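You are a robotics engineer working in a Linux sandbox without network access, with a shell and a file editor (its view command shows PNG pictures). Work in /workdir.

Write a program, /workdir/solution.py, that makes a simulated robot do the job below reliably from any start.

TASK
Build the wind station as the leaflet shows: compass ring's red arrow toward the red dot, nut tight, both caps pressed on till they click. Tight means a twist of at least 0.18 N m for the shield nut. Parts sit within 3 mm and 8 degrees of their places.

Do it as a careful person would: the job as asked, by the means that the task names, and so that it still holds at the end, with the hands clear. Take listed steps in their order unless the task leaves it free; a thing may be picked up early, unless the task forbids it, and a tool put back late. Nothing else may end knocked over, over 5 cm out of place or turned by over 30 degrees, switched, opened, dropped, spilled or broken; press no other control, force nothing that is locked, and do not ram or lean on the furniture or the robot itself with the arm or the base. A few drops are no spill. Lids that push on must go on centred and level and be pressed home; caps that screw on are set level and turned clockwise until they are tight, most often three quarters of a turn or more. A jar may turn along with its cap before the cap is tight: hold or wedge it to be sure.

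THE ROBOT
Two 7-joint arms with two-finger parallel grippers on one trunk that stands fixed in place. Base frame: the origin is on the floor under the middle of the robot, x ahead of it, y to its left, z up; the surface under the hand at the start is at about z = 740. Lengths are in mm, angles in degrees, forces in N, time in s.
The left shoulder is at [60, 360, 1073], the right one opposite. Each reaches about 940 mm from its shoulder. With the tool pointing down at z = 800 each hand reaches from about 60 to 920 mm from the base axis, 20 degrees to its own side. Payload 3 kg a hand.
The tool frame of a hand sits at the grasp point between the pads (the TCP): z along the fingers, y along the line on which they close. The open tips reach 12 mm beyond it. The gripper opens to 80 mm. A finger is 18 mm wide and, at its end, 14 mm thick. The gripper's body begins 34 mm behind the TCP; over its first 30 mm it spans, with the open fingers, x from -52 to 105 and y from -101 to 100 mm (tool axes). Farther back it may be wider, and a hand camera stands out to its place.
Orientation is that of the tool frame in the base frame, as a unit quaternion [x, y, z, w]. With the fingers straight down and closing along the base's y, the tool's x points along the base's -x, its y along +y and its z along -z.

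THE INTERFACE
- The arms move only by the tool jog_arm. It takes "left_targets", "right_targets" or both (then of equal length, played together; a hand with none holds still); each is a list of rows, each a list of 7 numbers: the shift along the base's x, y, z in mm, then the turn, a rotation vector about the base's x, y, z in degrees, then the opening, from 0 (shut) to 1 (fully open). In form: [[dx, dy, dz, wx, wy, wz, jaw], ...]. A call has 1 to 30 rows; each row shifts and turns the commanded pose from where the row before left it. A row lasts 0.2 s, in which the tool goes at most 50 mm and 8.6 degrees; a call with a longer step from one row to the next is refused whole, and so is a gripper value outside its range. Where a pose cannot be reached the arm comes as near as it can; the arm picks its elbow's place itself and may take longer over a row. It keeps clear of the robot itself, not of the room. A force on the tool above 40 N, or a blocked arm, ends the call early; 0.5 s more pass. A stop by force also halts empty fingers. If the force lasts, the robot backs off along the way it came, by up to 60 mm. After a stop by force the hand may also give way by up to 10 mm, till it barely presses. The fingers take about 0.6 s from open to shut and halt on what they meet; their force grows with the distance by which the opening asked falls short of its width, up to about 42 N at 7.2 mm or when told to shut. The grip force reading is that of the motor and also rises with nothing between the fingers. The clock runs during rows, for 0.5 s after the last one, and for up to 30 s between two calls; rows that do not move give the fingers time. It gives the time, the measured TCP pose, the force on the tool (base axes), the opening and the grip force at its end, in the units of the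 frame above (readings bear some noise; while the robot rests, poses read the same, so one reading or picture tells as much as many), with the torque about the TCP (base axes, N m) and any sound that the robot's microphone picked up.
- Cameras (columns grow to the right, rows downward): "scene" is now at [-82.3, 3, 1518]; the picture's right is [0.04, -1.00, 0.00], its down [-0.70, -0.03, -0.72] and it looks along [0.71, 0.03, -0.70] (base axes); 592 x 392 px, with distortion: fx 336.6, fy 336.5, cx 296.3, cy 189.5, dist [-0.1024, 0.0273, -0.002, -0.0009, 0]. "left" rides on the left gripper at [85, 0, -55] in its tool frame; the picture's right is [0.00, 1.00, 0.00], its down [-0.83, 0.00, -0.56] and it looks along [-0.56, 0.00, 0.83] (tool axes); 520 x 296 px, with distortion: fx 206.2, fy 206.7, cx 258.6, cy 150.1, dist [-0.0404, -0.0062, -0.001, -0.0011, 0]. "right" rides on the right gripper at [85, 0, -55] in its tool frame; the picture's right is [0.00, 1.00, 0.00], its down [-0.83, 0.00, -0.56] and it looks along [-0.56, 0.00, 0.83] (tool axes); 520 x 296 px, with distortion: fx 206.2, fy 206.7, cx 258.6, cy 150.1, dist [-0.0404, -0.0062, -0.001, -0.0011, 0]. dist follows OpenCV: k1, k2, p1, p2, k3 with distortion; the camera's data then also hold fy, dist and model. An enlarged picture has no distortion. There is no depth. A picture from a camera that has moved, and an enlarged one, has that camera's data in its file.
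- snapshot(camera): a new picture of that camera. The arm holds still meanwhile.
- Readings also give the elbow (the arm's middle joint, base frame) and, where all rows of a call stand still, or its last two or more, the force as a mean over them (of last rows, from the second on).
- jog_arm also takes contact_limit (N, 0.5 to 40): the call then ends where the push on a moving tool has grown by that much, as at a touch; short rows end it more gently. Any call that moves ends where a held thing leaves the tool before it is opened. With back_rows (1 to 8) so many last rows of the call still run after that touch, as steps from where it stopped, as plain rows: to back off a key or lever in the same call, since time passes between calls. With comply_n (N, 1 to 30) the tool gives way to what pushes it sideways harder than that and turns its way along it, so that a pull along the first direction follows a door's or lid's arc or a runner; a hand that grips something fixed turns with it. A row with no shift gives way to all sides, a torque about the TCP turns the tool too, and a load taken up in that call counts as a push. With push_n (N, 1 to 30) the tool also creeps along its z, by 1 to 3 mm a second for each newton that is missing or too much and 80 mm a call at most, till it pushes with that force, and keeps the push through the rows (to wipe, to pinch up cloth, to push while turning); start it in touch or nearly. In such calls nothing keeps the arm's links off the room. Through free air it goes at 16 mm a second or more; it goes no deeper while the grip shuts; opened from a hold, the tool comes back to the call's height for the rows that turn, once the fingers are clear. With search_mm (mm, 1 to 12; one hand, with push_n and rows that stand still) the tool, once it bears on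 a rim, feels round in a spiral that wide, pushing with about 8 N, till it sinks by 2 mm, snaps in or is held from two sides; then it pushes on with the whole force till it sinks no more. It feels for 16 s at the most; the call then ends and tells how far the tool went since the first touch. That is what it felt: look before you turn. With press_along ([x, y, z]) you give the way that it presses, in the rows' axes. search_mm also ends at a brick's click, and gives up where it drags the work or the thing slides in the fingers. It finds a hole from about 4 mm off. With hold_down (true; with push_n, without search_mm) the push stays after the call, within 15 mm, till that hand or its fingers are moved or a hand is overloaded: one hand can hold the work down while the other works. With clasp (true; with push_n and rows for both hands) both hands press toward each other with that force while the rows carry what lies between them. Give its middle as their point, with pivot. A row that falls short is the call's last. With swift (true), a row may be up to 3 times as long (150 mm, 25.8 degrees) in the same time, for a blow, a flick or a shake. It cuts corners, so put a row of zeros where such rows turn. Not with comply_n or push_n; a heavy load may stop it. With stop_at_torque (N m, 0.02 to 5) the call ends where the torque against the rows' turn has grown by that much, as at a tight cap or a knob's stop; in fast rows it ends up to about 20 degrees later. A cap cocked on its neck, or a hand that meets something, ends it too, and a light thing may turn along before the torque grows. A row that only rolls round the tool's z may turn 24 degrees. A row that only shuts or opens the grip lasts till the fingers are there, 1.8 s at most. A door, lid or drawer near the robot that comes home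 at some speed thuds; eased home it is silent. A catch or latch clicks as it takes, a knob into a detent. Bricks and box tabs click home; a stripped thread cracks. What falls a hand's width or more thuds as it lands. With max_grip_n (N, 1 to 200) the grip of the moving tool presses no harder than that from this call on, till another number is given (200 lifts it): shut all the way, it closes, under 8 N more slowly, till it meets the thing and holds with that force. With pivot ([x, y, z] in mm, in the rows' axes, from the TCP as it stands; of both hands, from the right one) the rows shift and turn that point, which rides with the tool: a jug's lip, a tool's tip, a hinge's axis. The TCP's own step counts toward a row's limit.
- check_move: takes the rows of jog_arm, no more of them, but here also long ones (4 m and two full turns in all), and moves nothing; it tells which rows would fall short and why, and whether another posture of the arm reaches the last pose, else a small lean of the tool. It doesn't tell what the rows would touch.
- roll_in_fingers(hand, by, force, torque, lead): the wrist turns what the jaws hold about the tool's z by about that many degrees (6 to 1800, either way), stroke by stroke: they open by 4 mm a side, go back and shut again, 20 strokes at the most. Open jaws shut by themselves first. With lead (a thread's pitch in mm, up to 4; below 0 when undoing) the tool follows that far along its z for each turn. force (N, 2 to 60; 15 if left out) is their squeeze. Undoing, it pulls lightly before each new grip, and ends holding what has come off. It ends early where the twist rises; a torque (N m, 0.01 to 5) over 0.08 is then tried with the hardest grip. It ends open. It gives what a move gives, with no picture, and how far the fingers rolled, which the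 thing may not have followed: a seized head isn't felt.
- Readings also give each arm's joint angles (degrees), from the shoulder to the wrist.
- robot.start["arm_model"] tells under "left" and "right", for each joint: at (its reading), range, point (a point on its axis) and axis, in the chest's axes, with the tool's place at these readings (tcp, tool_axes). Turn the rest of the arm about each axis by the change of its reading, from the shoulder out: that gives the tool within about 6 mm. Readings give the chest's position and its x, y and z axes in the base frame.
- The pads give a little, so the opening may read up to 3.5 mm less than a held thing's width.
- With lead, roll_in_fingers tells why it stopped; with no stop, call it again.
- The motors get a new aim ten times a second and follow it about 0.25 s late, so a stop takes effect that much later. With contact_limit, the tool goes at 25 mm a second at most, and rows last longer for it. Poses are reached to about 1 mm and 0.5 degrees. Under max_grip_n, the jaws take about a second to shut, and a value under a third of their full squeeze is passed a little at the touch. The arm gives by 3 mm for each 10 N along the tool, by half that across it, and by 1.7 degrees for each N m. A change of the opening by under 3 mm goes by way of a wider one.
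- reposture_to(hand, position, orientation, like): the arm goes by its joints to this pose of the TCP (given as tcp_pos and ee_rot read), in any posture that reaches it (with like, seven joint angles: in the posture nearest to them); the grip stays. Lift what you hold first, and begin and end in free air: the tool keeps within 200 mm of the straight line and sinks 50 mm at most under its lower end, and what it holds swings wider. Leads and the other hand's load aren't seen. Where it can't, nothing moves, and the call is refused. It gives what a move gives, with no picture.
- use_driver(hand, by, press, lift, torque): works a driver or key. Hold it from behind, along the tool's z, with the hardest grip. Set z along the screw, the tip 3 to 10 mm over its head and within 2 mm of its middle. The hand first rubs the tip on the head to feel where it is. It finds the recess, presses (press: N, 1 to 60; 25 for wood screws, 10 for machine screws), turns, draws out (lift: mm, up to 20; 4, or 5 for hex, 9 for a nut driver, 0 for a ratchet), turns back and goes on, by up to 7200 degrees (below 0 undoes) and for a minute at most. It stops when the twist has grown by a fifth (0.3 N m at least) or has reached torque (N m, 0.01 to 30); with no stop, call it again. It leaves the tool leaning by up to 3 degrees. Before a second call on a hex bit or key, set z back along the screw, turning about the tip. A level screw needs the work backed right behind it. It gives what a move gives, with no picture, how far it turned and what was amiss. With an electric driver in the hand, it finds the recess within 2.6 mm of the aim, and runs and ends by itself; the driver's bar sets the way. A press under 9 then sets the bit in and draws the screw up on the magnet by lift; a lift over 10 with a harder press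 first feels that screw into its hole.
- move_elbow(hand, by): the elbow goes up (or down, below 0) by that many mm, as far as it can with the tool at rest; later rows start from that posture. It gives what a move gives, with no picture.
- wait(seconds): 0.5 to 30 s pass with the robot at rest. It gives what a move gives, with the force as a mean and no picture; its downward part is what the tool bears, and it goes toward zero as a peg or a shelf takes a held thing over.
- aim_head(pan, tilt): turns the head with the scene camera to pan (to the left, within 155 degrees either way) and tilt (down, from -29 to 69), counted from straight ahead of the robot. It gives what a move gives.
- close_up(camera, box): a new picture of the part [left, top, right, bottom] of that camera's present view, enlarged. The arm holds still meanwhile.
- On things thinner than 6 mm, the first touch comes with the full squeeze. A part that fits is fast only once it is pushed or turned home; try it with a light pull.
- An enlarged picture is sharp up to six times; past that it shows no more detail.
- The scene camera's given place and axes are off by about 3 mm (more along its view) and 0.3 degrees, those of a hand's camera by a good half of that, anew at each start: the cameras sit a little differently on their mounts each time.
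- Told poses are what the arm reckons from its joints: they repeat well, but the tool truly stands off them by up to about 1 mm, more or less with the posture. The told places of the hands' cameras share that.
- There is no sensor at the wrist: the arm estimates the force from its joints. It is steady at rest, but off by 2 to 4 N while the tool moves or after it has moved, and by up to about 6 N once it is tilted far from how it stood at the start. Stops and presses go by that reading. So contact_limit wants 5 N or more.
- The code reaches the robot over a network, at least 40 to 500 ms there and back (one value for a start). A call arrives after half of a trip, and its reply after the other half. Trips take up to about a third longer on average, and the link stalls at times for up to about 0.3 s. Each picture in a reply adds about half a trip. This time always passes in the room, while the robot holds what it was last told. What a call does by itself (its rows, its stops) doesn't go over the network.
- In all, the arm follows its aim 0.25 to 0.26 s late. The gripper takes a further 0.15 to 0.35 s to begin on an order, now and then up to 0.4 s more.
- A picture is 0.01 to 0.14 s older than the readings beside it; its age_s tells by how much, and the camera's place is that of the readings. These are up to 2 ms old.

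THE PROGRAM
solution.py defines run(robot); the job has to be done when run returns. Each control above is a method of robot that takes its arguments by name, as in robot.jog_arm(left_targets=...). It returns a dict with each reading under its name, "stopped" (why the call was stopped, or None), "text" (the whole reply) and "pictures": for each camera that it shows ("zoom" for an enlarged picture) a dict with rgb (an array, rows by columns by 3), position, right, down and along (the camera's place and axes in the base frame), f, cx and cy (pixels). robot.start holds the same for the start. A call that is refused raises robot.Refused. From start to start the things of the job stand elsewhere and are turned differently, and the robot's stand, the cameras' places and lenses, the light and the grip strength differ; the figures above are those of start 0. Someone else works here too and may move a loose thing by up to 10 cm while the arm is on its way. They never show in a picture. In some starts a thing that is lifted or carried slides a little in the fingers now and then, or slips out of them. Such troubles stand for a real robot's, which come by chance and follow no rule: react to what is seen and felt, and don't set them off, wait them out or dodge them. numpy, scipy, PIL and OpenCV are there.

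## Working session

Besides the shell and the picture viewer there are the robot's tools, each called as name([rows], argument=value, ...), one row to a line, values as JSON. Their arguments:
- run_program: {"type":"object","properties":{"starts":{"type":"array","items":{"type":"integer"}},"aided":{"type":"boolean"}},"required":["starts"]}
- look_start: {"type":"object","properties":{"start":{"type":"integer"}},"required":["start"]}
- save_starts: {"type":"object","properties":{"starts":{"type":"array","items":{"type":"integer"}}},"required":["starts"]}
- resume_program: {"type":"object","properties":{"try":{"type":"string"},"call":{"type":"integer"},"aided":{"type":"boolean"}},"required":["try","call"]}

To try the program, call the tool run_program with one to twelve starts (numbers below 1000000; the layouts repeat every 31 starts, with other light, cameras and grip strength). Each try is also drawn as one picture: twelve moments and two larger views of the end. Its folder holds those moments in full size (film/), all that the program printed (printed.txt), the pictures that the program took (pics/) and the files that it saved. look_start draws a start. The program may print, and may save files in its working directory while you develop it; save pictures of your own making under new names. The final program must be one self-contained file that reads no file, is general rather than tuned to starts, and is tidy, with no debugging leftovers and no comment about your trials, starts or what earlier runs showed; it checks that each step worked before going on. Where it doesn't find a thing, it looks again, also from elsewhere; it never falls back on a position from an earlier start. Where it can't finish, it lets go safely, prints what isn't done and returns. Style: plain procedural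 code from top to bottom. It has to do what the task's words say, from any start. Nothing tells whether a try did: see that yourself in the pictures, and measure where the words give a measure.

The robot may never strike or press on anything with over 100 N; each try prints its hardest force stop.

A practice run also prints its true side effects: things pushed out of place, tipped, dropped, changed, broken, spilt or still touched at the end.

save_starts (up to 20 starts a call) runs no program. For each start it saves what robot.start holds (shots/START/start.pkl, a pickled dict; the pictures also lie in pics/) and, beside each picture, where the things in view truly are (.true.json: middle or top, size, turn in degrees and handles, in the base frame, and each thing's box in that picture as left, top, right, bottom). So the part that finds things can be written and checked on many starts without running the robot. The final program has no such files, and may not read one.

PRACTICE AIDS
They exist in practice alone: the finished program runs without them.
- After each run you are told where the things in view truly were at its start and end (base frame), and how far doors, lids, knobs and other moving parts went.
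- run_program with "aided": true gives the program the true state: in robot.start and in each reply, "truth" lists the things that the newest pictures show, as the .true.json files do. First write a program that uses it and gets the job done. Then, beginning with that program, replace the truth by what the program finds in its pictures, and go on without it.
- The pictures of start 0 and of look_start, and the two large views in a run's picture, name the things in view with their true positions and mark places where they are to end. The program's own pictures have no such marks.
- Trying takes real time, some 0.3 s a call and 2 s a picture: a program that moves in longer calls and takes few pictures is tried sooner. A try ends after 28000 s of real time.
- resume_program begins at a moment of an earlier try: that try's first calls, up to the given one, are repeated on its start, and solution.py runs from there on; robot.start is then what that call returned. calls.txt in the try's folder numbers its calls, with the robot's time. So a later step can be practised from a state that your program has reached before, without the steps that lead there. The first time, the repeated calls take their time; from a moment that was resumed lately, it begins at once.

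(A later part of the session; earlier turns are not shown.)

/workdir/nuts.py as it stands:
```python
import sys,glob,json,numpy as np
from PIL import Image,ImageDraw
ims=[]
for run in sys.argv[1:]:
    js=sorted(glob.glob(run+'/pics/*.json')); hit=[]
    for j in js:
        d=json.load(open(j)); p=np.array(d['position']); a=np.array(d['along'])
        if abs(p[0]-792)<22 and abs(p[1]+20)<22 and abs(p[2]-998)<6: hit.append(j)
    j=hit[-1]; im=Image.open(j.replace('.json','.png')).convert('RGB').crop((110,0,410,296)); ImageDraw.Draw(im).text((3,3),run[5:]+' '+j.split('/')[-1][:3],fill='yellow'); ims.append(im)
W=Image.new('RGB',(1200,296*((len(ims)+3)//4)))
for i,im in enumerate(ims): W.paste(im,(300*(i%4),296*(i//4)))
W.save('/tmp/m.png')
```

run_program(starts=[372020,375122,378224,381325,384427,387528,390630])

```text
start 372020: the program ran to its end; ended at 986 s after 518 calls; force stops 0; side effects: none; picture: runs/059_start372020/film.png
truly, at the start (base frame, mm): spindle bearing middle [651.0, 67.0, 753.0], turned -98.0 degrees; spindle bearing middle [644.0, 17.0, 753.0], turned -98.0 degrees; rotor hub middle [631.0, 152.0, 752.0], turned -101.0 degrees; wind scoop middle [649.0, 268.0, 775.0], turned 118.0 degrees; wind scoop middle [716.0, 303.0, 775.0], turned 118.0 degrees; wind scoop middle [782.0, 338.0, 775.0], turned 118.0 degrees; compass ring middle [620.0, -180.0, 745.0], turned -56.0 degrees; vane hub middle [626.0, -311.0, 752.0], turned -81.0 degrees; vane tail middle [886.0, -304.0, 785.0], turned -87.0 degrees; vane pointer middle [826.0, -295.0, 768.0], turned -88.0 degrees; shield plate middle [726.0, 73.0, 751.0], turned -86.0 degrees; shield plate middle [725.0, -30.0, 751.0], turned -90.0 degrees; shield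 plate middle [725.0, -125.0, 751.0], turned -90.0 degrees; shield roof middle [700.0, -294.0, 751.0], turned -74.0 degrees; spindle cap middle [637.0, -32.0, 758.0], turned -98.0 degrees; spindle cap middle [629.0, -82.0, 758.0], turned -98.0 degrees
truly, at the end (base frame, mm): spindle bearing middle [831.0, 101.0, 809.0], turned -94.0 degrees; spindle bearing middle [829.0, -169.0, 809.0], turned -137.0 degrees; rotor hub middle [835.0, 103.0, 825.0], turned 30.0 degrees; wind scoop middle [883.0, 123.0, 836.0], turned 30.0 degrees; wind scoop middle [785.0, 135.0, 836.0], turned 150.0 degrees; wind scoop middle [824.0, 44.0, 836.0], turned -90.0 degrees; compass ring middle [829.0, -169.0, 783.0], turned 89.0 degrees; vane hub middle [829.0, -169.0, 825.0], turned -89.0 degrees; vane tail middle [830.0, -228.0, 846.0], turned -89.0 degrees; vane pointer middle [829.0, -123.0, 829.0], turned 91.0 degrees; shield plate middle [830.0, -34.0, 812.0], turned -101.0 degrees; shield plate middle [830.0, -34.0, 794.0], turned -91.0 degrees; shield plate middle [830.0, -34.0, 776.0], turned -92.0 degrees; shield roof middle [830.0, -34.0, 830.0], turned -60.0 degrees; spindle cap middle [831.0, 101.0, 846.0], turned -84.0 degrees; spindle cap middle [829.0, -169.0, 846.0], turned -39.0 degrees
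The nut is tight: it stands fast under 0.62 N m.
A cap has clicked home.
A cap has clicked home.
Trouble with the pointer: the pointer has slid too far in the fingers
The wind station is built.

start 375122: the program ran to its end; ended at 1125 s after 501 calls; force stops 0; side effects: none; picture: runs/059_start375122/film.png
truly, at the start (base frame, mm): spindle bearing middle [615.0, 58.0, 753.0], turned -85.0 degrees; spindle bearing middle [619.0, 8.0, 753.0], turned -85.0 degrees; rotor hub middle [689.0, 170.0, 752.0], turned -91.0 degrees; wind scoop middle [637.0, 271.0, 775.0], turned 92.0 degrees; wind scoop middle [712.0, 273.0, 775.0], turned 91.0 degrees; wind scoop middle [787.0, 275.0, 775.0], turned 91.0 degrees; compass ring middle [638.0, -188.0, 745.0], turned -68.0 degrees; vane hub middle [645.0, -344.0, 752.0], turned -109.0 degrees; vane tail middle [954.0, -375.0, 785.0], turned -80.0 degrees; vane pointer middle [893.0, -374.0, 768.0], turned -80.0 degrees; shield plate middle [704.0, 71.0, 751.0], turned -87.0 degrees; shield plate middle [732.0, -43.0, 751.0], turned -90.0 degrees; shield plate middle [730.0, -163.0, 751.0], turned -89.0 degrees; shield roof middle [801.0, -318.0, 751.0], turned -72.0 degrees; spindle cap middle [623.0, -42.0, 758.0], turned -85.0 degrees; spindle cap middle [628.0, -92.0, 758.0], turned -85.0 degrees
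truly, at the end (base frame, mm): spindle bearing middle [831.0, 103.0, 809.0], turned -68.0 degrees; spindle bearing middle [830.0, -167.0, 809.0], turned -122.0 degrees; rotor hub middle [835.0, 106.0, 825.0], turned 30.0 degrees; wind scoop middle [883.0, 126.0, 836.0], turned 30.0 degrees; wind scoop middle [785.0, 137.0, 836.0], turned 150.0 degrees; wind scoop middle [825.0, 47.0, 836.0], turned -90.0 degrees; compass ring middle [830.0, -167.0, 783.0], turned 90.0 degrees; vane hub middle [831.0, -167.0, 825.0], turned -90.0 degrees; vane tail middle [831.0, -225.0, 846.0], turned -90.0 degrees; vane pointer middle [831.0, -120.0, 829.0], turned 90.0 degrees; shield plate middle [831.0, -32.0, 812.0], turned -102.0 degrees; shield plate middle [831.0, -31.0, 794.0], turned -91.0 degrees; shield plate middle [830.0, -31.0, 776.0], turned -90.0 degrees; shield roof middle [831.0, -32.0, 830.0], turned -58.0 degrees; spindle cap middle [831.0, 104.0, 846.0], turned -70.0 degrees; spindle cap middle [830.0, -166.0, 846.0], turned -70.0 degrees
Trouble with the roof: the shield roof is not where it was
The nut is tight: it stands fast under 0.45 N m.
A cap has clicked home.
A cap has clicked home.
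The wind station is built.

start 378224: the program ran to its end; ended at 1186 s after 554 calls; force stops 0; side effects: none; picture: runs/059_start378224/film.png
truly, at the start (base frame, mm): spindle bearing middle [630.0, 60.0, 753.0], turned -86.0 degrees; spindle bearing middle [633.0, 10.0, 753.0], turned -86.0 degrees; rotor hub middle [695.0, 166.0, 752.0], turned -101.0 degrees; wind scoop middle [714.0, 282.0, 775.0], turned 117.0 degrees; wind scoop middle [781.0, 316.0, 775.0], turned 117.0 degrees; wind scoop middle [848.0, 350.0, 775.0], turned 117.0 degrees; compass ring middle [643.0, -183.0, 745.0], turned -71.0 degrees; vane hub middle [651.0, -276.0, 752.0], turned -92.0 degrees; vane tail middle [904.0, -347.0, 785.0], turned -60.0 degrees; vane pointer middle [846.0, -367.0, 768.0], turned -60.0 degrees; shield plate middle [731.0, 64.0, 751.0], turned -90.0 degrees; shield plate middle [720.0, -15.0, 751.0], turned -90.0 degrees; shield plate middle [739.0, -94.0, 751.0], turned -89.0 degrees; shield roof middle [724.0, -310.0, 751.0], turned -92.0 degrees; spindle cap middle [636.0, -40.0, 758.0], turned -86.0 degrees; spindle cap middle [640.0, -90.0, 758.0], turned -86.0 degrees
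truly, at the end (base frame, mm): spindle bearing middle [824.0, 98.0, 809.0], turned -72.0 degrees; spindle bearing middle [826.0, -171.0, 809.0], turned -122.0 degrees; rotor hub middle [828.0, 101.0, 825.0], turned 27.0 degrees; wind scoop middle [877.0, 119.0, 836.0], turned 27.0 degrees; wind scoop middle [779.0, 134.0, 836.0], turned 147.0 degrees; wind scoop middle [814.0, 42.0, 836.0], turned -93.0 degrees; compass ring middle [826.0, -171.0, 783.0], turned 90.0 degrees; vane hub middle [826.0, -172.0, 825.0], turned -88.0 degrees; vane tail middle [829.0, -230.0, 846.0], turned -88.0 degrees; vane pointer middle [825.0, -125.0, 829.0], turned 92.0 degrees; shield plate middle [824.0, -36.0, 812.0], turned -104.0 degrees; shield plate middle [824.0, -36.0, 794.0], turned -92.0 degrees; shield plate middle [825.0, -36.0, 776.0], turned -89.0 degrees; shield roof middle [824.0, -36.0, 830.0], turned -77.0 degrees; spindle cap middle [824.0, 99.0, 846.0], turned -71.0 degrees; spindle cap middle [826.0, -171.0, 846.0], turned -41.0 degrees
Trouble with the second plate: a move of the right hand was stopped in row 7 (right hand): the held thing left the tool; the commanded pose is now the measured one
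The nut is tight: it stands fast under 0.77 N m.
A cap has clicked home.
A cap has clicked home.
Trouble with the third scoop: the scoop has slid too far in the fingers
The wind station is built.

start 381325: the program ran to its end; ended at 1024 s after 440 calls; force stops 0; side effects: none; picture: runs/059_start381325/film.png
truly, at the start (base frame, mm): spindle bearing middle [644.0, 37.0, 753.0], turned -103.0 degrees; spindle bearing middle [633.0, -12.0, 753.0], turned -103.0 degrees; rotor hub middle [631.0, 180.0, 752.0], turned -62.0 degrees; wind scoop middle [677.0, 299.0, 775.0], turned 91.0 degrees; wind scoop middle [752.0, 300.0, 775.0], turned 91.0 degrees; wind scoop middle [827.0, 302.0, 775.0], turned 91.0 degrees; compass ring middle [650.0, -195.0, 745.0], turned -55.0 degrees; vane hub middle [640.0, -310.0, 752.0], turned -102.0 degrees; vane tail middle [828.0, -387.0, 785.0], turned -83.0 degrees; vane pointer middle [767.0, -382.0, 768.0], turned -83.0 degrees; shield plate middle [726.0, 79.0, 751.0], turned -85.0 degrees; shield plate middle [725.0, -30.0, 751.0], turned -90.0 degrees; shield plate middle [733.0, -170.0, 751.0], turned -77.0 degrees; shield roof middle [827.0, -271.0, 751.0], turned -97.0 degrees; spindle cap middle [622.0, -60.0, 758.0], turned -103.0 degrees; spindle cap middle [611.0, -109.0, 758.0], turned -103.0 degrees
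truly, at the end (base frame, mm): spindle bearing middle [827.0, 99.0, 809.0], turned -83.0 degrees; spindle bearing middle [826.0, -171.0, 809.0], turned -127.0 degrees; rotor hub middle [823.0, 101.0, 825.0], turned 148.0 degrees; wind scoop middle [880.0, 120.0, 836.0], turned 28.0 degrees; wind scoop middle [782.0, 134.0, 836.0], turned 148.0 degrees; wind scoop middle [819.0, 42.0, 836.0], turned -92.0 degrees; compass ring middle [825.0, -171.0, 783.0], turned 90.0 degrees; vane hub middle [826.0, -171.0, 825.0], turned -90.0 degrees; vane tail middle [826.0, -230.0, 846.0], turned -90.0 degrees; vane pointer middle [827.0, -125.0, 829.0], turned 90.0 degrees; shield plate middle [826.0, -36.0, 812.0], turned -100.0 degrees; shield plate middle [826.0, -36.0, 794.0], turned -91.0 degrees; shield plate middle [826.0, -36.0, 776.0], turned -77.0 degrees; shield roof middle [826.0, -36.0, 830.0], turned -172.0 degrees; spindle cap middle [827.0, 99.0, 846.0], turned -88.0 degrees; spindle cap middle [826.0, -171.0, 846.0], turned -119.0 degrees
The nut is tight: it stands fast under 0.55 N m.
A cap has clicked home.
A cap has clicked home.
The wind station is built.

start 384427: the program ran to its end; ended at 1098 s after 523 calls; force stops 0; side effects: none; picture: runs/059_start384427/film.png
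truly, at the start (base frame, mm): spindle bearing middle [645.0, 64.0, 753.0], turned -103.0 degrees; spindle bearing middle [634.0, 15.0, 753.0], turned -103.0 degrees; rotor hub middle [719.0, 144.0, 752.0], turned -86.0 degrees; wind scoop middle [699.0, 280.0, 775.0], turned 114.0 degrees; wind scoop middle [768.0, 311.0, 775.0], turned 114.0 degrees; wind scoop middle [836.0, 342.0, 775.0], turned 114.0 degrees; compass ring middle [639.0, -194.0, 745.0], turned -57.0 degrees; vane hub middle [641.0, -290.0, 752.0], turned -95.0 degrees; vane tail middle [890.0, -295.0, 785.0], turned -67.0 degrees; vane pointer middle [830.0, -307.0, 768.0], turned -67.0 degrees; shield plate middle [724.0, 50.0, 751.0], turned -97.0 degrees; shield plate middle [729.0, -39.0, 751.0], turned -91.0 degrees; shield plate middle [730.0, -147.0, 751.0], turned -91.0 degrees; shield roof middle [736.0, -262.0, 751.0], turned -88.0 degrees; spindle cap middle [623.0, -33.0, 758.0], turned -103.0 degrees; spindle cap middle [612.0, -82.0, 758.0], turned -103.0 degrees
truly, at the end (base frame, mm): spindle bearing middle [830.0, 103.0, 809.0], turned -116.0 degrees; spindle bearing middle [829.0, -167.0, 809.0], turned -126.0 degrees; rotor hub middle [826.0, 105.0, 825.0], turned 150.0 degrees; wind scoop middle [882.0, 126.0, 836.0], turned 30.0 degrees; wind scoop middle [784.0, 136.0, 836.0], turned 150.0 degrees; wind scoop middle [823.0, 46.0, 836.0], turned -90.0 degrees; compass ring middle [828.0, -167.0, 783.0], turned 90.0 degrees; vane hub middle [829.0, -167.0, 825.0], turned -92.0 degrees; vane tail middle [828.0, -226.0, 846.0], turned -92.0 degrees; vane pointer middle [831.0, -121.0, 829.0], turned 88.0 degrees; shield plate middle [829.0, -32.0, 812.0], turned -113.0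 degrees; shield plate middle [829.0, -32.0, 794.0], turned -92.0 degrees; shield plate middle [829.0, -32.0, 776.0], turned -91.0 degrees; shield roof middle [829.0, -32.0, 830.0], turned -75.0 degrees; spindle cap middle [830.0, 103.0, 846.0], turned -88.0 degrees; spindle cap middle [829.0, -167.0, 846.0], turned -118.0 degrees
Trouble with setting on the nut: a move of the right hand was stopped in row 12 (right hand): the held thing left the tool; the commanded pose is now the measured one
The nut is tight: it stands fast under 0.52 N m.
A cap has clicked home.
A cap has clicked home.
The wind station is built.

start 387528: the program ran to its end; ended at 1057 s after 454 calls; force stops 0; side effects: none; picture: runs/059_start387528/film.png
truly, at the start (base frame, mm): spindle bearing middle [628.0, 48.0, 753.0], turned -87.0 degrees; spindle bearing middle [630.0, -2.0, 753.0], turned -87.0 degrees; rotor hub middle [629.0, 178.0, 752.0], turned -86.0 degrees; wind scoop middle [656.0, 343.0, 775.0], turned 72.0 degrees; wind scoop middle [728.0, 319.0, 775.0], turned 72.0 degrees; wind scoop middle [799.0, 296.0, 775.0], turned 72.0 degrees; compass ring middle [649.0, -184.0, 745.0], turned -58.0 degrees; vane hub middle [584.0, -283.0, 752.0], turned -84.0 degrees; vane tail middle [946.0, -319.0, 785.0], turned -58.0 degrees; vane pointer middle [888.0, -341.0, 768.0], turned -58.0 degrees; shield plate middle [719.0, 84.0, 751.0], turned -116.0 degrees; shield plate middle [710.0, -38.0, 751.0], turned -84.0 degrees; shield plate middle [732.0, -122.0, 751.0], turned -85.0 degrees; shield roof middle [769.0, -264.0, 751.0], turned -105.0 degrees; spindle cap middle [633.0, -52.0, 758.0], turned -87.0 degrees; spindle cap middle [636.0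, -101.0, 758.0], turned -87.0 degrees
truly, at the end (base frame, mm): spindle bearing middle [830.0, 102.0, 809.0], turned -67.0 degrees; spindle bearing middle [829.0, -169.0, 809.0], turned -30.0 degrees; rotor hub middle [826.0, 104.0, 825.0], turned 150.0 degrees; wind scoop middle [882.0, 124.0, 836.0], turned 30.0 degrees; wind scoop middle [784.0, 135.0, 836.0], turned 150.0 degrees; wind scoop middle [823.0, 45.0, 836.0], turned -90.0 degrees; compass ring middle [829.0, -169.0, 783.0], turned 90.0 degrees; vane hub middle [829.0, -169.0, 825.0], turned -90.0 degrees; vane tail middle [829.0, -227.0, 846.0], turned -90.0 degrees; vane pointer middle [830.0, -122.0, 829.0], turned 90.0 degrees; shield plate middle [830.0, -34.0, 812.0], turned -132.0 degrees; shield plate middle [830.0, -33.0, 794.0], turned -40.0 degrees; shield plate middle [829.0, -34.0, 776.0], turned -82.0 degrees; shield roof middle [830.0, -33.0, 830.0], turned -91.0 degrees; spindle cap middle [830.0, 102.0, 846.0], turned -72.0 degrees; spindle cap middle [829.0, -168.0, 846.0], turned -42.0 degrees
Trouble with the first plate: the shield plate is not where it was
The nut is tight: it stands fast under 0.75 N m.
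A cap has clicked home.
A cap has clicked home.
The wind station is built.

start 390630: the program ran to its end; ended at 1032 s after 474 calls; force stops 0; side effects: none; picture: runs/059_start390630/film.png
truly, at the start (base frame, mm): spindle bearing middle [602.0, 66.0, 753.0], turned -75.0 degrees; spindle bearing middle [615.0, 18.0, 753.0], turned -75.0 degrees; rotor hub middle [636.0, 174.0, 752.0], turned -80.0 degrees; wind scoop middle [772.0, 316.0, 775.0], turned 93.0 degrees; wind scoop middle [847.0, 319.0, 775.0], turned 93.0 degrees; wind scoop middle [922.0, 323.0, 775.0], turned 93.0 degrees; compass ring middle [624.0, -183.0, 745.0], turned -67.0 degrees; vane hub middle [664.0, -285.0, 752.0], turned -75.0 degrees; vane tail middle [850.0, -390.0, 785.0], turned -82.0 degrees; vane pointer middle [788.0, -387.0, 768.0], turned -82.0 degrees; shield plate middle [725.0, 124.0, 751.0], turned -103.0 degrees; shield plate middle [732.0, -45.0, 751.0], turned -88.0 degrees; shield plate middle [729.0, -140.0, 751.0], turned -84.0 degrees; shield roof middle [804.0, -266.0, 751.0], turned -73.0 degrees; spindle cap middle [628.0, -31.0, 758.0], turned -75.0 degrees; spindle cap middle [641.0, -79.0, 758.0], turned -75.0 degrees
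truly, at the end (base frame, mm): spindle bearing middle [826.0, 98.0, 809.0], turned -52.0 degrees; spindle bearing middle [826.0, -172.0, 809.0], turned -29.0 degrees; rotor hub middle [822.0, 101.0, 825.0], turned 148.0 degrees; wind scoop middle [879.0, 119.0, 836.0], turned 28.0 degrees; wind scoop middle [781.0, 133.0, 836.0], turned 148.0 degrees; wind scoop middle [818.0, 42.0, 836.0], turned -92.0 degrees; compass ring middle [825.0, -172.0, 783.0], turned 90.0 degrees; vane hub middle [826.0, -172.0, 825.0], turned -90.0 degrees; vane tail middle [826.0, -230.0, 846.0], turned -90.0 degrees; vane pointer middle [826.0, -125.0, 829.0], turned 90.0 degrees; shield plate middle [826.0, -36.0, 812.0], turned -119.0 degrees; shield plate middle [826.0, -36.0, 794.0], turned -89.0 degrees; shield plate middle [826.0, -37.0, 776.0], turned -85.0 degrees; shield roof middle [826.0, -36.0, 830.0], turned -59.0 degrees; spindle cap middle [826.0, 98.0, 846.0], turned -60.0 degrees; spindle cap middle [826.0, -172.0, 846.0], turned -76.0 degrees
The nut is tight: it stands fast under 0.41 N m.
A cap has clicked home.
A cap has clicked home.
The wind station is built.
```

```bash
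cd /workdir && python3 nuts.py runs/059_start*; cmp solution.py solution_057.py && echo same; F="runs/057_start*/printed.txt runs/058_start*/printed.txt runs/059_start*/printed.txt"; echo built $(grep -l "is built" $F | wc -l); echo clicks $(cat $F | grep -c "clicked home"); echo drops; grep "left the tool" $F | cut -c1-90; echo slid; grep "slid" $F; echo moved; grep "not where it was" $F; echo other; grep Trouble $F | grep -v "left the tool\|slid\|not where it was"; grep -h "nut is tight" $F | awk '{print $9}' | sort -n | sed -n '1p;$p'
```

```text
same
built 31
clicks 62
drops
runs/057_start235059/printed.txt:Trouble with the pointer: a move of the right hand was st
runs/057_start244089/printed.txt:Trouble with the compass ring: a move of the right hand w
runs/057_start244089/printed.txt:Trouble with the tail: a move of the right hand was stopp
runs/058_start331714/printed.txt:Trouble with the compass ring: a move of the right hand w
runs/058_start337916/printed.txt:Trouble with the pointer: a move of the right hand was st
runs/059_start378224/printed.txt:Trouble with the second plate: a move of the right hand w
runs/059_start384427/printed.txt:Trouble with setting on the nut: a move of the right hand
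slid
runs/057_start244089/printed.txt:Trouble with the tail: the tail has slid too far in the fingers
runs/059_start372020/printed.txt:Trouble with the pointer: the pointer has slid too far in the fingers
runs/059_start378224/printed.txt:Trouble with the third scoop: the scoop has slid too far in the fingers
moved
runs/057_start220019/printed.txt:Trouble with the vane hub: the vane hub is not where it was
runs/057_start226023/printed.txt:Trouble with the third plate: the shield plate is not where it was
runs/057_start244089/printed.txt:Trouble with the second plate: the shield plate is not where it was
runs/057_start247099/printed.txt:Trouble with the first plate: the shield plate is not where it was
runs/058_start316206/printed.txt:Trouble with the third plate: the shield plate is not where it was
runs/058_start328611/printed.txt:Trouble with the second plate: the shield plate is not where it was
runs/058_start331714/printed.txt:Trouble with the compass ring: the compass ring is not where it was
runs/058_start337916/printed.txt:Trouble with the roof: the shield roof is not where it was
runs/059_start375122/printed.txt:Trouble with the roof: the shield roof is not where it was
runs/059_start387528/printed.txt:Trouble with the first plate: the shield plate is not where it was
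other
0.27
0.82
```

View /tmp/m.png

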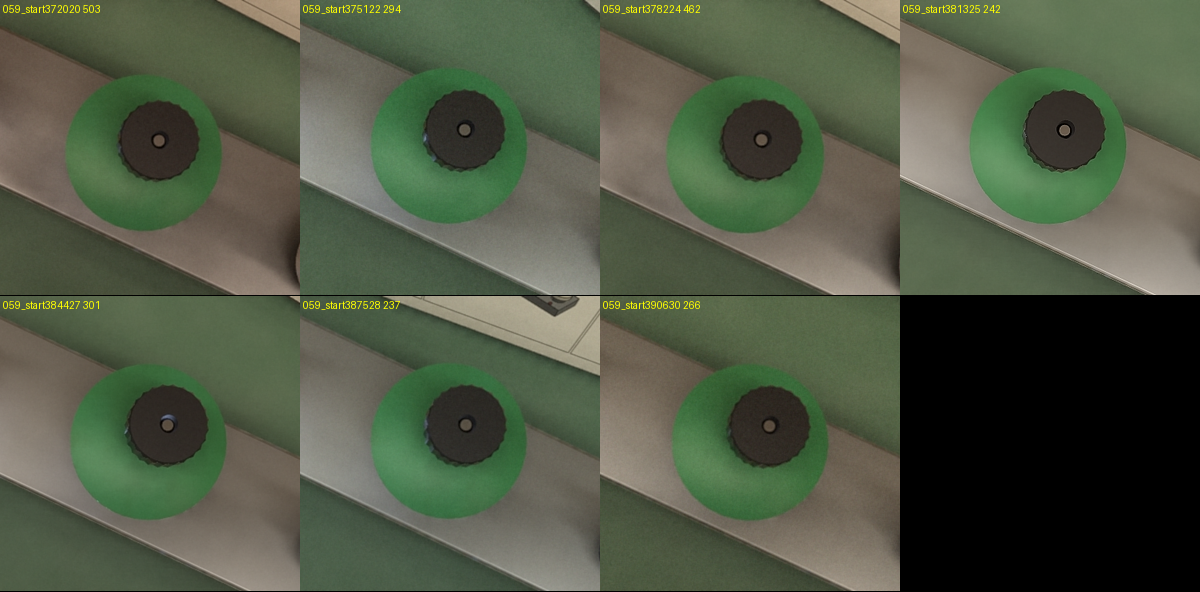

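```bash
cd /workdir && grep -n '"shield nut"' solution.py | head -20; cat nuts.py; ls runs/059_start384427/pics | grep -v json | tr '\n' ' ' | cut -c1-3000
```

```text
277:    "beam": beam_shape(), "shield plate": dish_shape(31), "shield roof": dish_shape(36), "shield nut": nut_shape(),
699:    "shield plate": (("white",), 0), "shield roof": (("green",), 0), "shield nut": (("black",), 0),
705:KIT = {"shield plate": 3, "shield roof": 1, "shield nut": 1, "compass ring": 1, "bearing": 2, "cap": 2,
959:    "shield nut": [((0, 9.5), 29.5, (30, 22, 38), ANY)],
1213:    nut, = of_kind(job["mounted"], "shield nut")
1214:    point, fast = GRIPS["shield nut"][0][0], []
1453:SHADES = {"bearing": ("steel",), "shield nut": ("dark",), "rotor hub": ("dark",), "vane hub": ("navy",),
1569:    "shield nut": across(14.7, 10) + [((0, 0, 0), (0, 0, 16))], "compass ring": across(29, 3),
1865:SEATS = {"shield plate": (25, 86), "shield roof": (79, 32), "shield nut": (NUT_START, 7), "compass ring": (38, 28),
1938:    ("setting on the nut", mount, "right", "shield nut"),
import sys,glob,json,numpy as np
from PIL import Image,ImageDraw
ims=[]
for run in sys.argv[1:]:
    js=sorted(glob.glob(run+'/pics/*.json')); hit=[]
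    for j in js:
        d=json.load(open(j)); p=np.array(d['position']); a=np.array(d['along'])
        if abs(p[0]-792)<22 and abs(p[1]+20)<22 and abs(p[2]-998)<6: hit.append(j)
    j=hit[-1]; im=Image.open(j.replace('.json','.png')).convert('RGB').crop((110,0,410,296)); ImageDraw.Draw(im).text((3,3),run[5:]+' '+j.split('/')[-1][:3],fill='yellow'); ims.append(im)
W=Image.new('RGB',(1200,296*((len(ims)+3)//4)))
for i,im in enumerate(ims): W.paste(im,(300*(i%4),296*(i//4)))
W.save('/tmp/m.png')
000_left.png 000_right.png 000_scene.png 003_zoom.png 006_zoom.png 013_zoom.png 014_zoom.png 015_zoom.png 016_zoom.png 017_zoom.png 018_zoom.png 021_zoom.png 023_zoom.png 026_zoom.png 032_zoom.png 035_zoom.png 041_zoom.png 044_zoom.png 050_zoom.png 053_zoom.png 059_zoom.png 062_zoom.png 068_zoom.png 071_zoom.png 077_zoom.png 080_zoom.png 086_zoom.png 088_zoom.png 091_zoom.png 097_zoom.png 099_zoom.png 108_zoom.png 109_zoom.png 110_zoom.png 111_zoom.png 112_zoom.png 113_zoom.png 116_zoom.png 118_zoom.png 121_zoom.png 123_zoom.png 125_zoom.png 128_zoom.png 135_zoom.png 137_zoom.png 145_zoom.png 147_zoom.png 160_zoom.png 173_zoom.png 186_zoom.png 199_zoom.png 212_zoom.png 271_zoom.png 283_zoom.png 296_zoom.png 299_zoom.png 301_zoom.png 303_zoom.png 309_zoom.png 311_zoom.png 313_zoom.png 318_zoom.png 321_zoom.png 326_zoom.png 328_zoom.png 334_zoom.png 338_zoom.png 343_zoom.png 345_zoom.png 351_zoom.png 353_zoom.png 359_zoom.png 361_zoom.png 369_zoom.png 370_zoom.png 374_zoom.png 380_zoom.png 382_zoom.png 389_zoom.png 390_zoom.png 392_zoom.png 398_zoom.png 400_zoom.png 410_zoom.png 416_zoom.png 418_zoom.png 429_zoom.png 431_zoom.png 437_zoom.png 439_zoom.png 444_zoom.png 446_zoom.png 451_zoom.png 452_zoom.png 458_zoom.png 460_zoom.png 465_zoom.png 467_zoom.png 472_zoom.png 473_zoom.png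 479_zoom.png 481_zoom.png 486_zoom.png 488_zoom.png 494_zoom.png 495_zoom.png 499_zoom.png 504_zoom.png 506_zoom.png 511_zoom.png 513_zoom.png 515_zoom.png 522_zoom.png 523_zoom.png 529_zoom.png 534_zoom.png 536_zoom.png 542_zoom.png 544_zoom.png 546_zoom.png 554_zoom.png 555_zoom.png 558_zoom.png 563_zoom.png 568_zoom.png 575_zoom.png 
```

```bash
cd /workdir && grep -n "def nut_shape" -A6 solution.py; python3 -c "
from PIL import Image,ImageDraw
ns=['097','099','116','118','121','123','125','128','135','137','145','301']
W=Image.new('RGB',(1200,296*3))
for i,n in enumerate(ns):
    im=Image.open(f'runs/059_start384427/pics/{n}_zoom.png').convert('RGB'); w,h=im.size
    im=im.crop((w//2-150,h//2-148,w//2+150,h//2+148)); ImageDraw.Draw(im).text((3,3),n,fill='yellow'); W.paste(im,(300*(i%4),296*(i//4)))
W.save('/tmp/n.png')"
```

```text
192:def nut_shape():
193-    return shape([lathe((8, 0), (8, 6)), lathe((14.7, 6), (14.7, 15), (14.0, 16))],
194-                 [circle(3.2, 16), circle(4, 0)])
195-
196-
197-def ring_shape():
198-    arrows = [np.array([[14, -8, 10], [28, 0, 10], [14, 8, 10]], float)]
```

View /tmp/n.png

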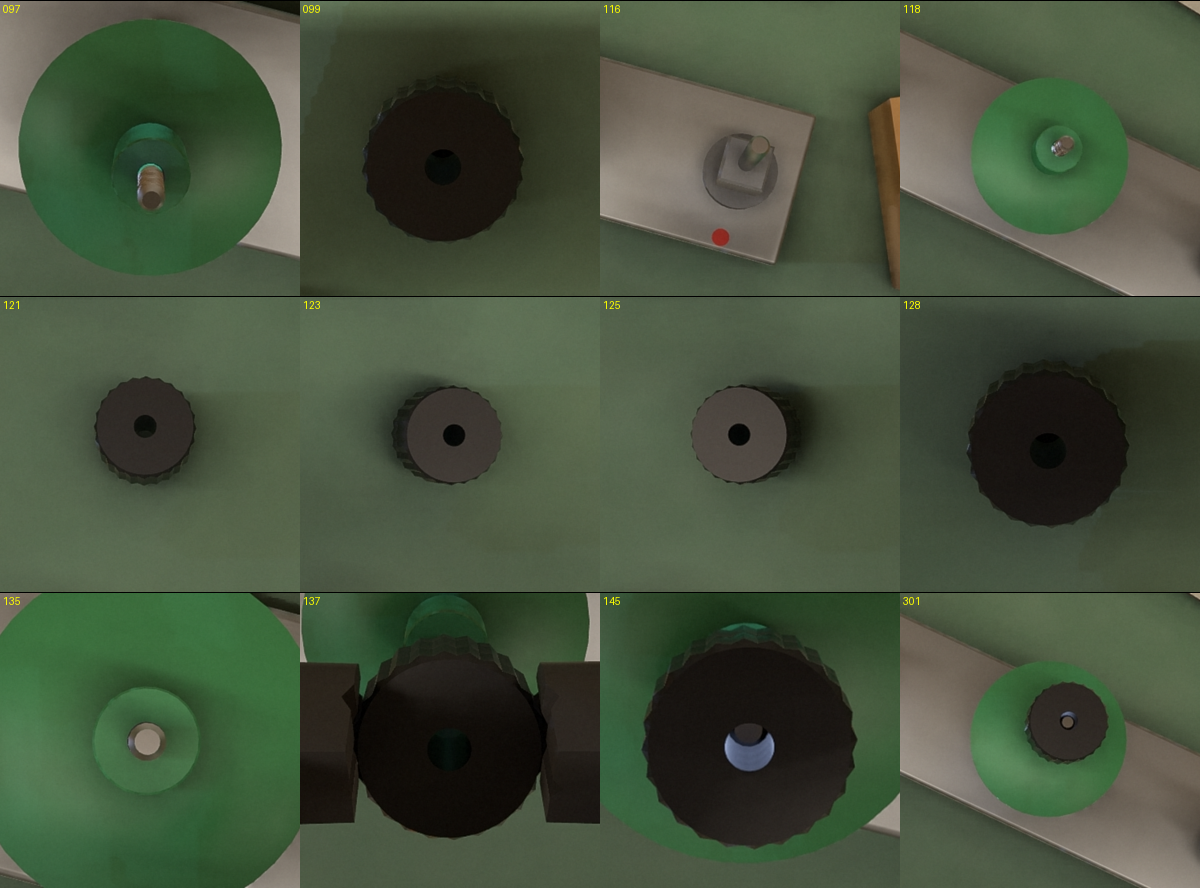

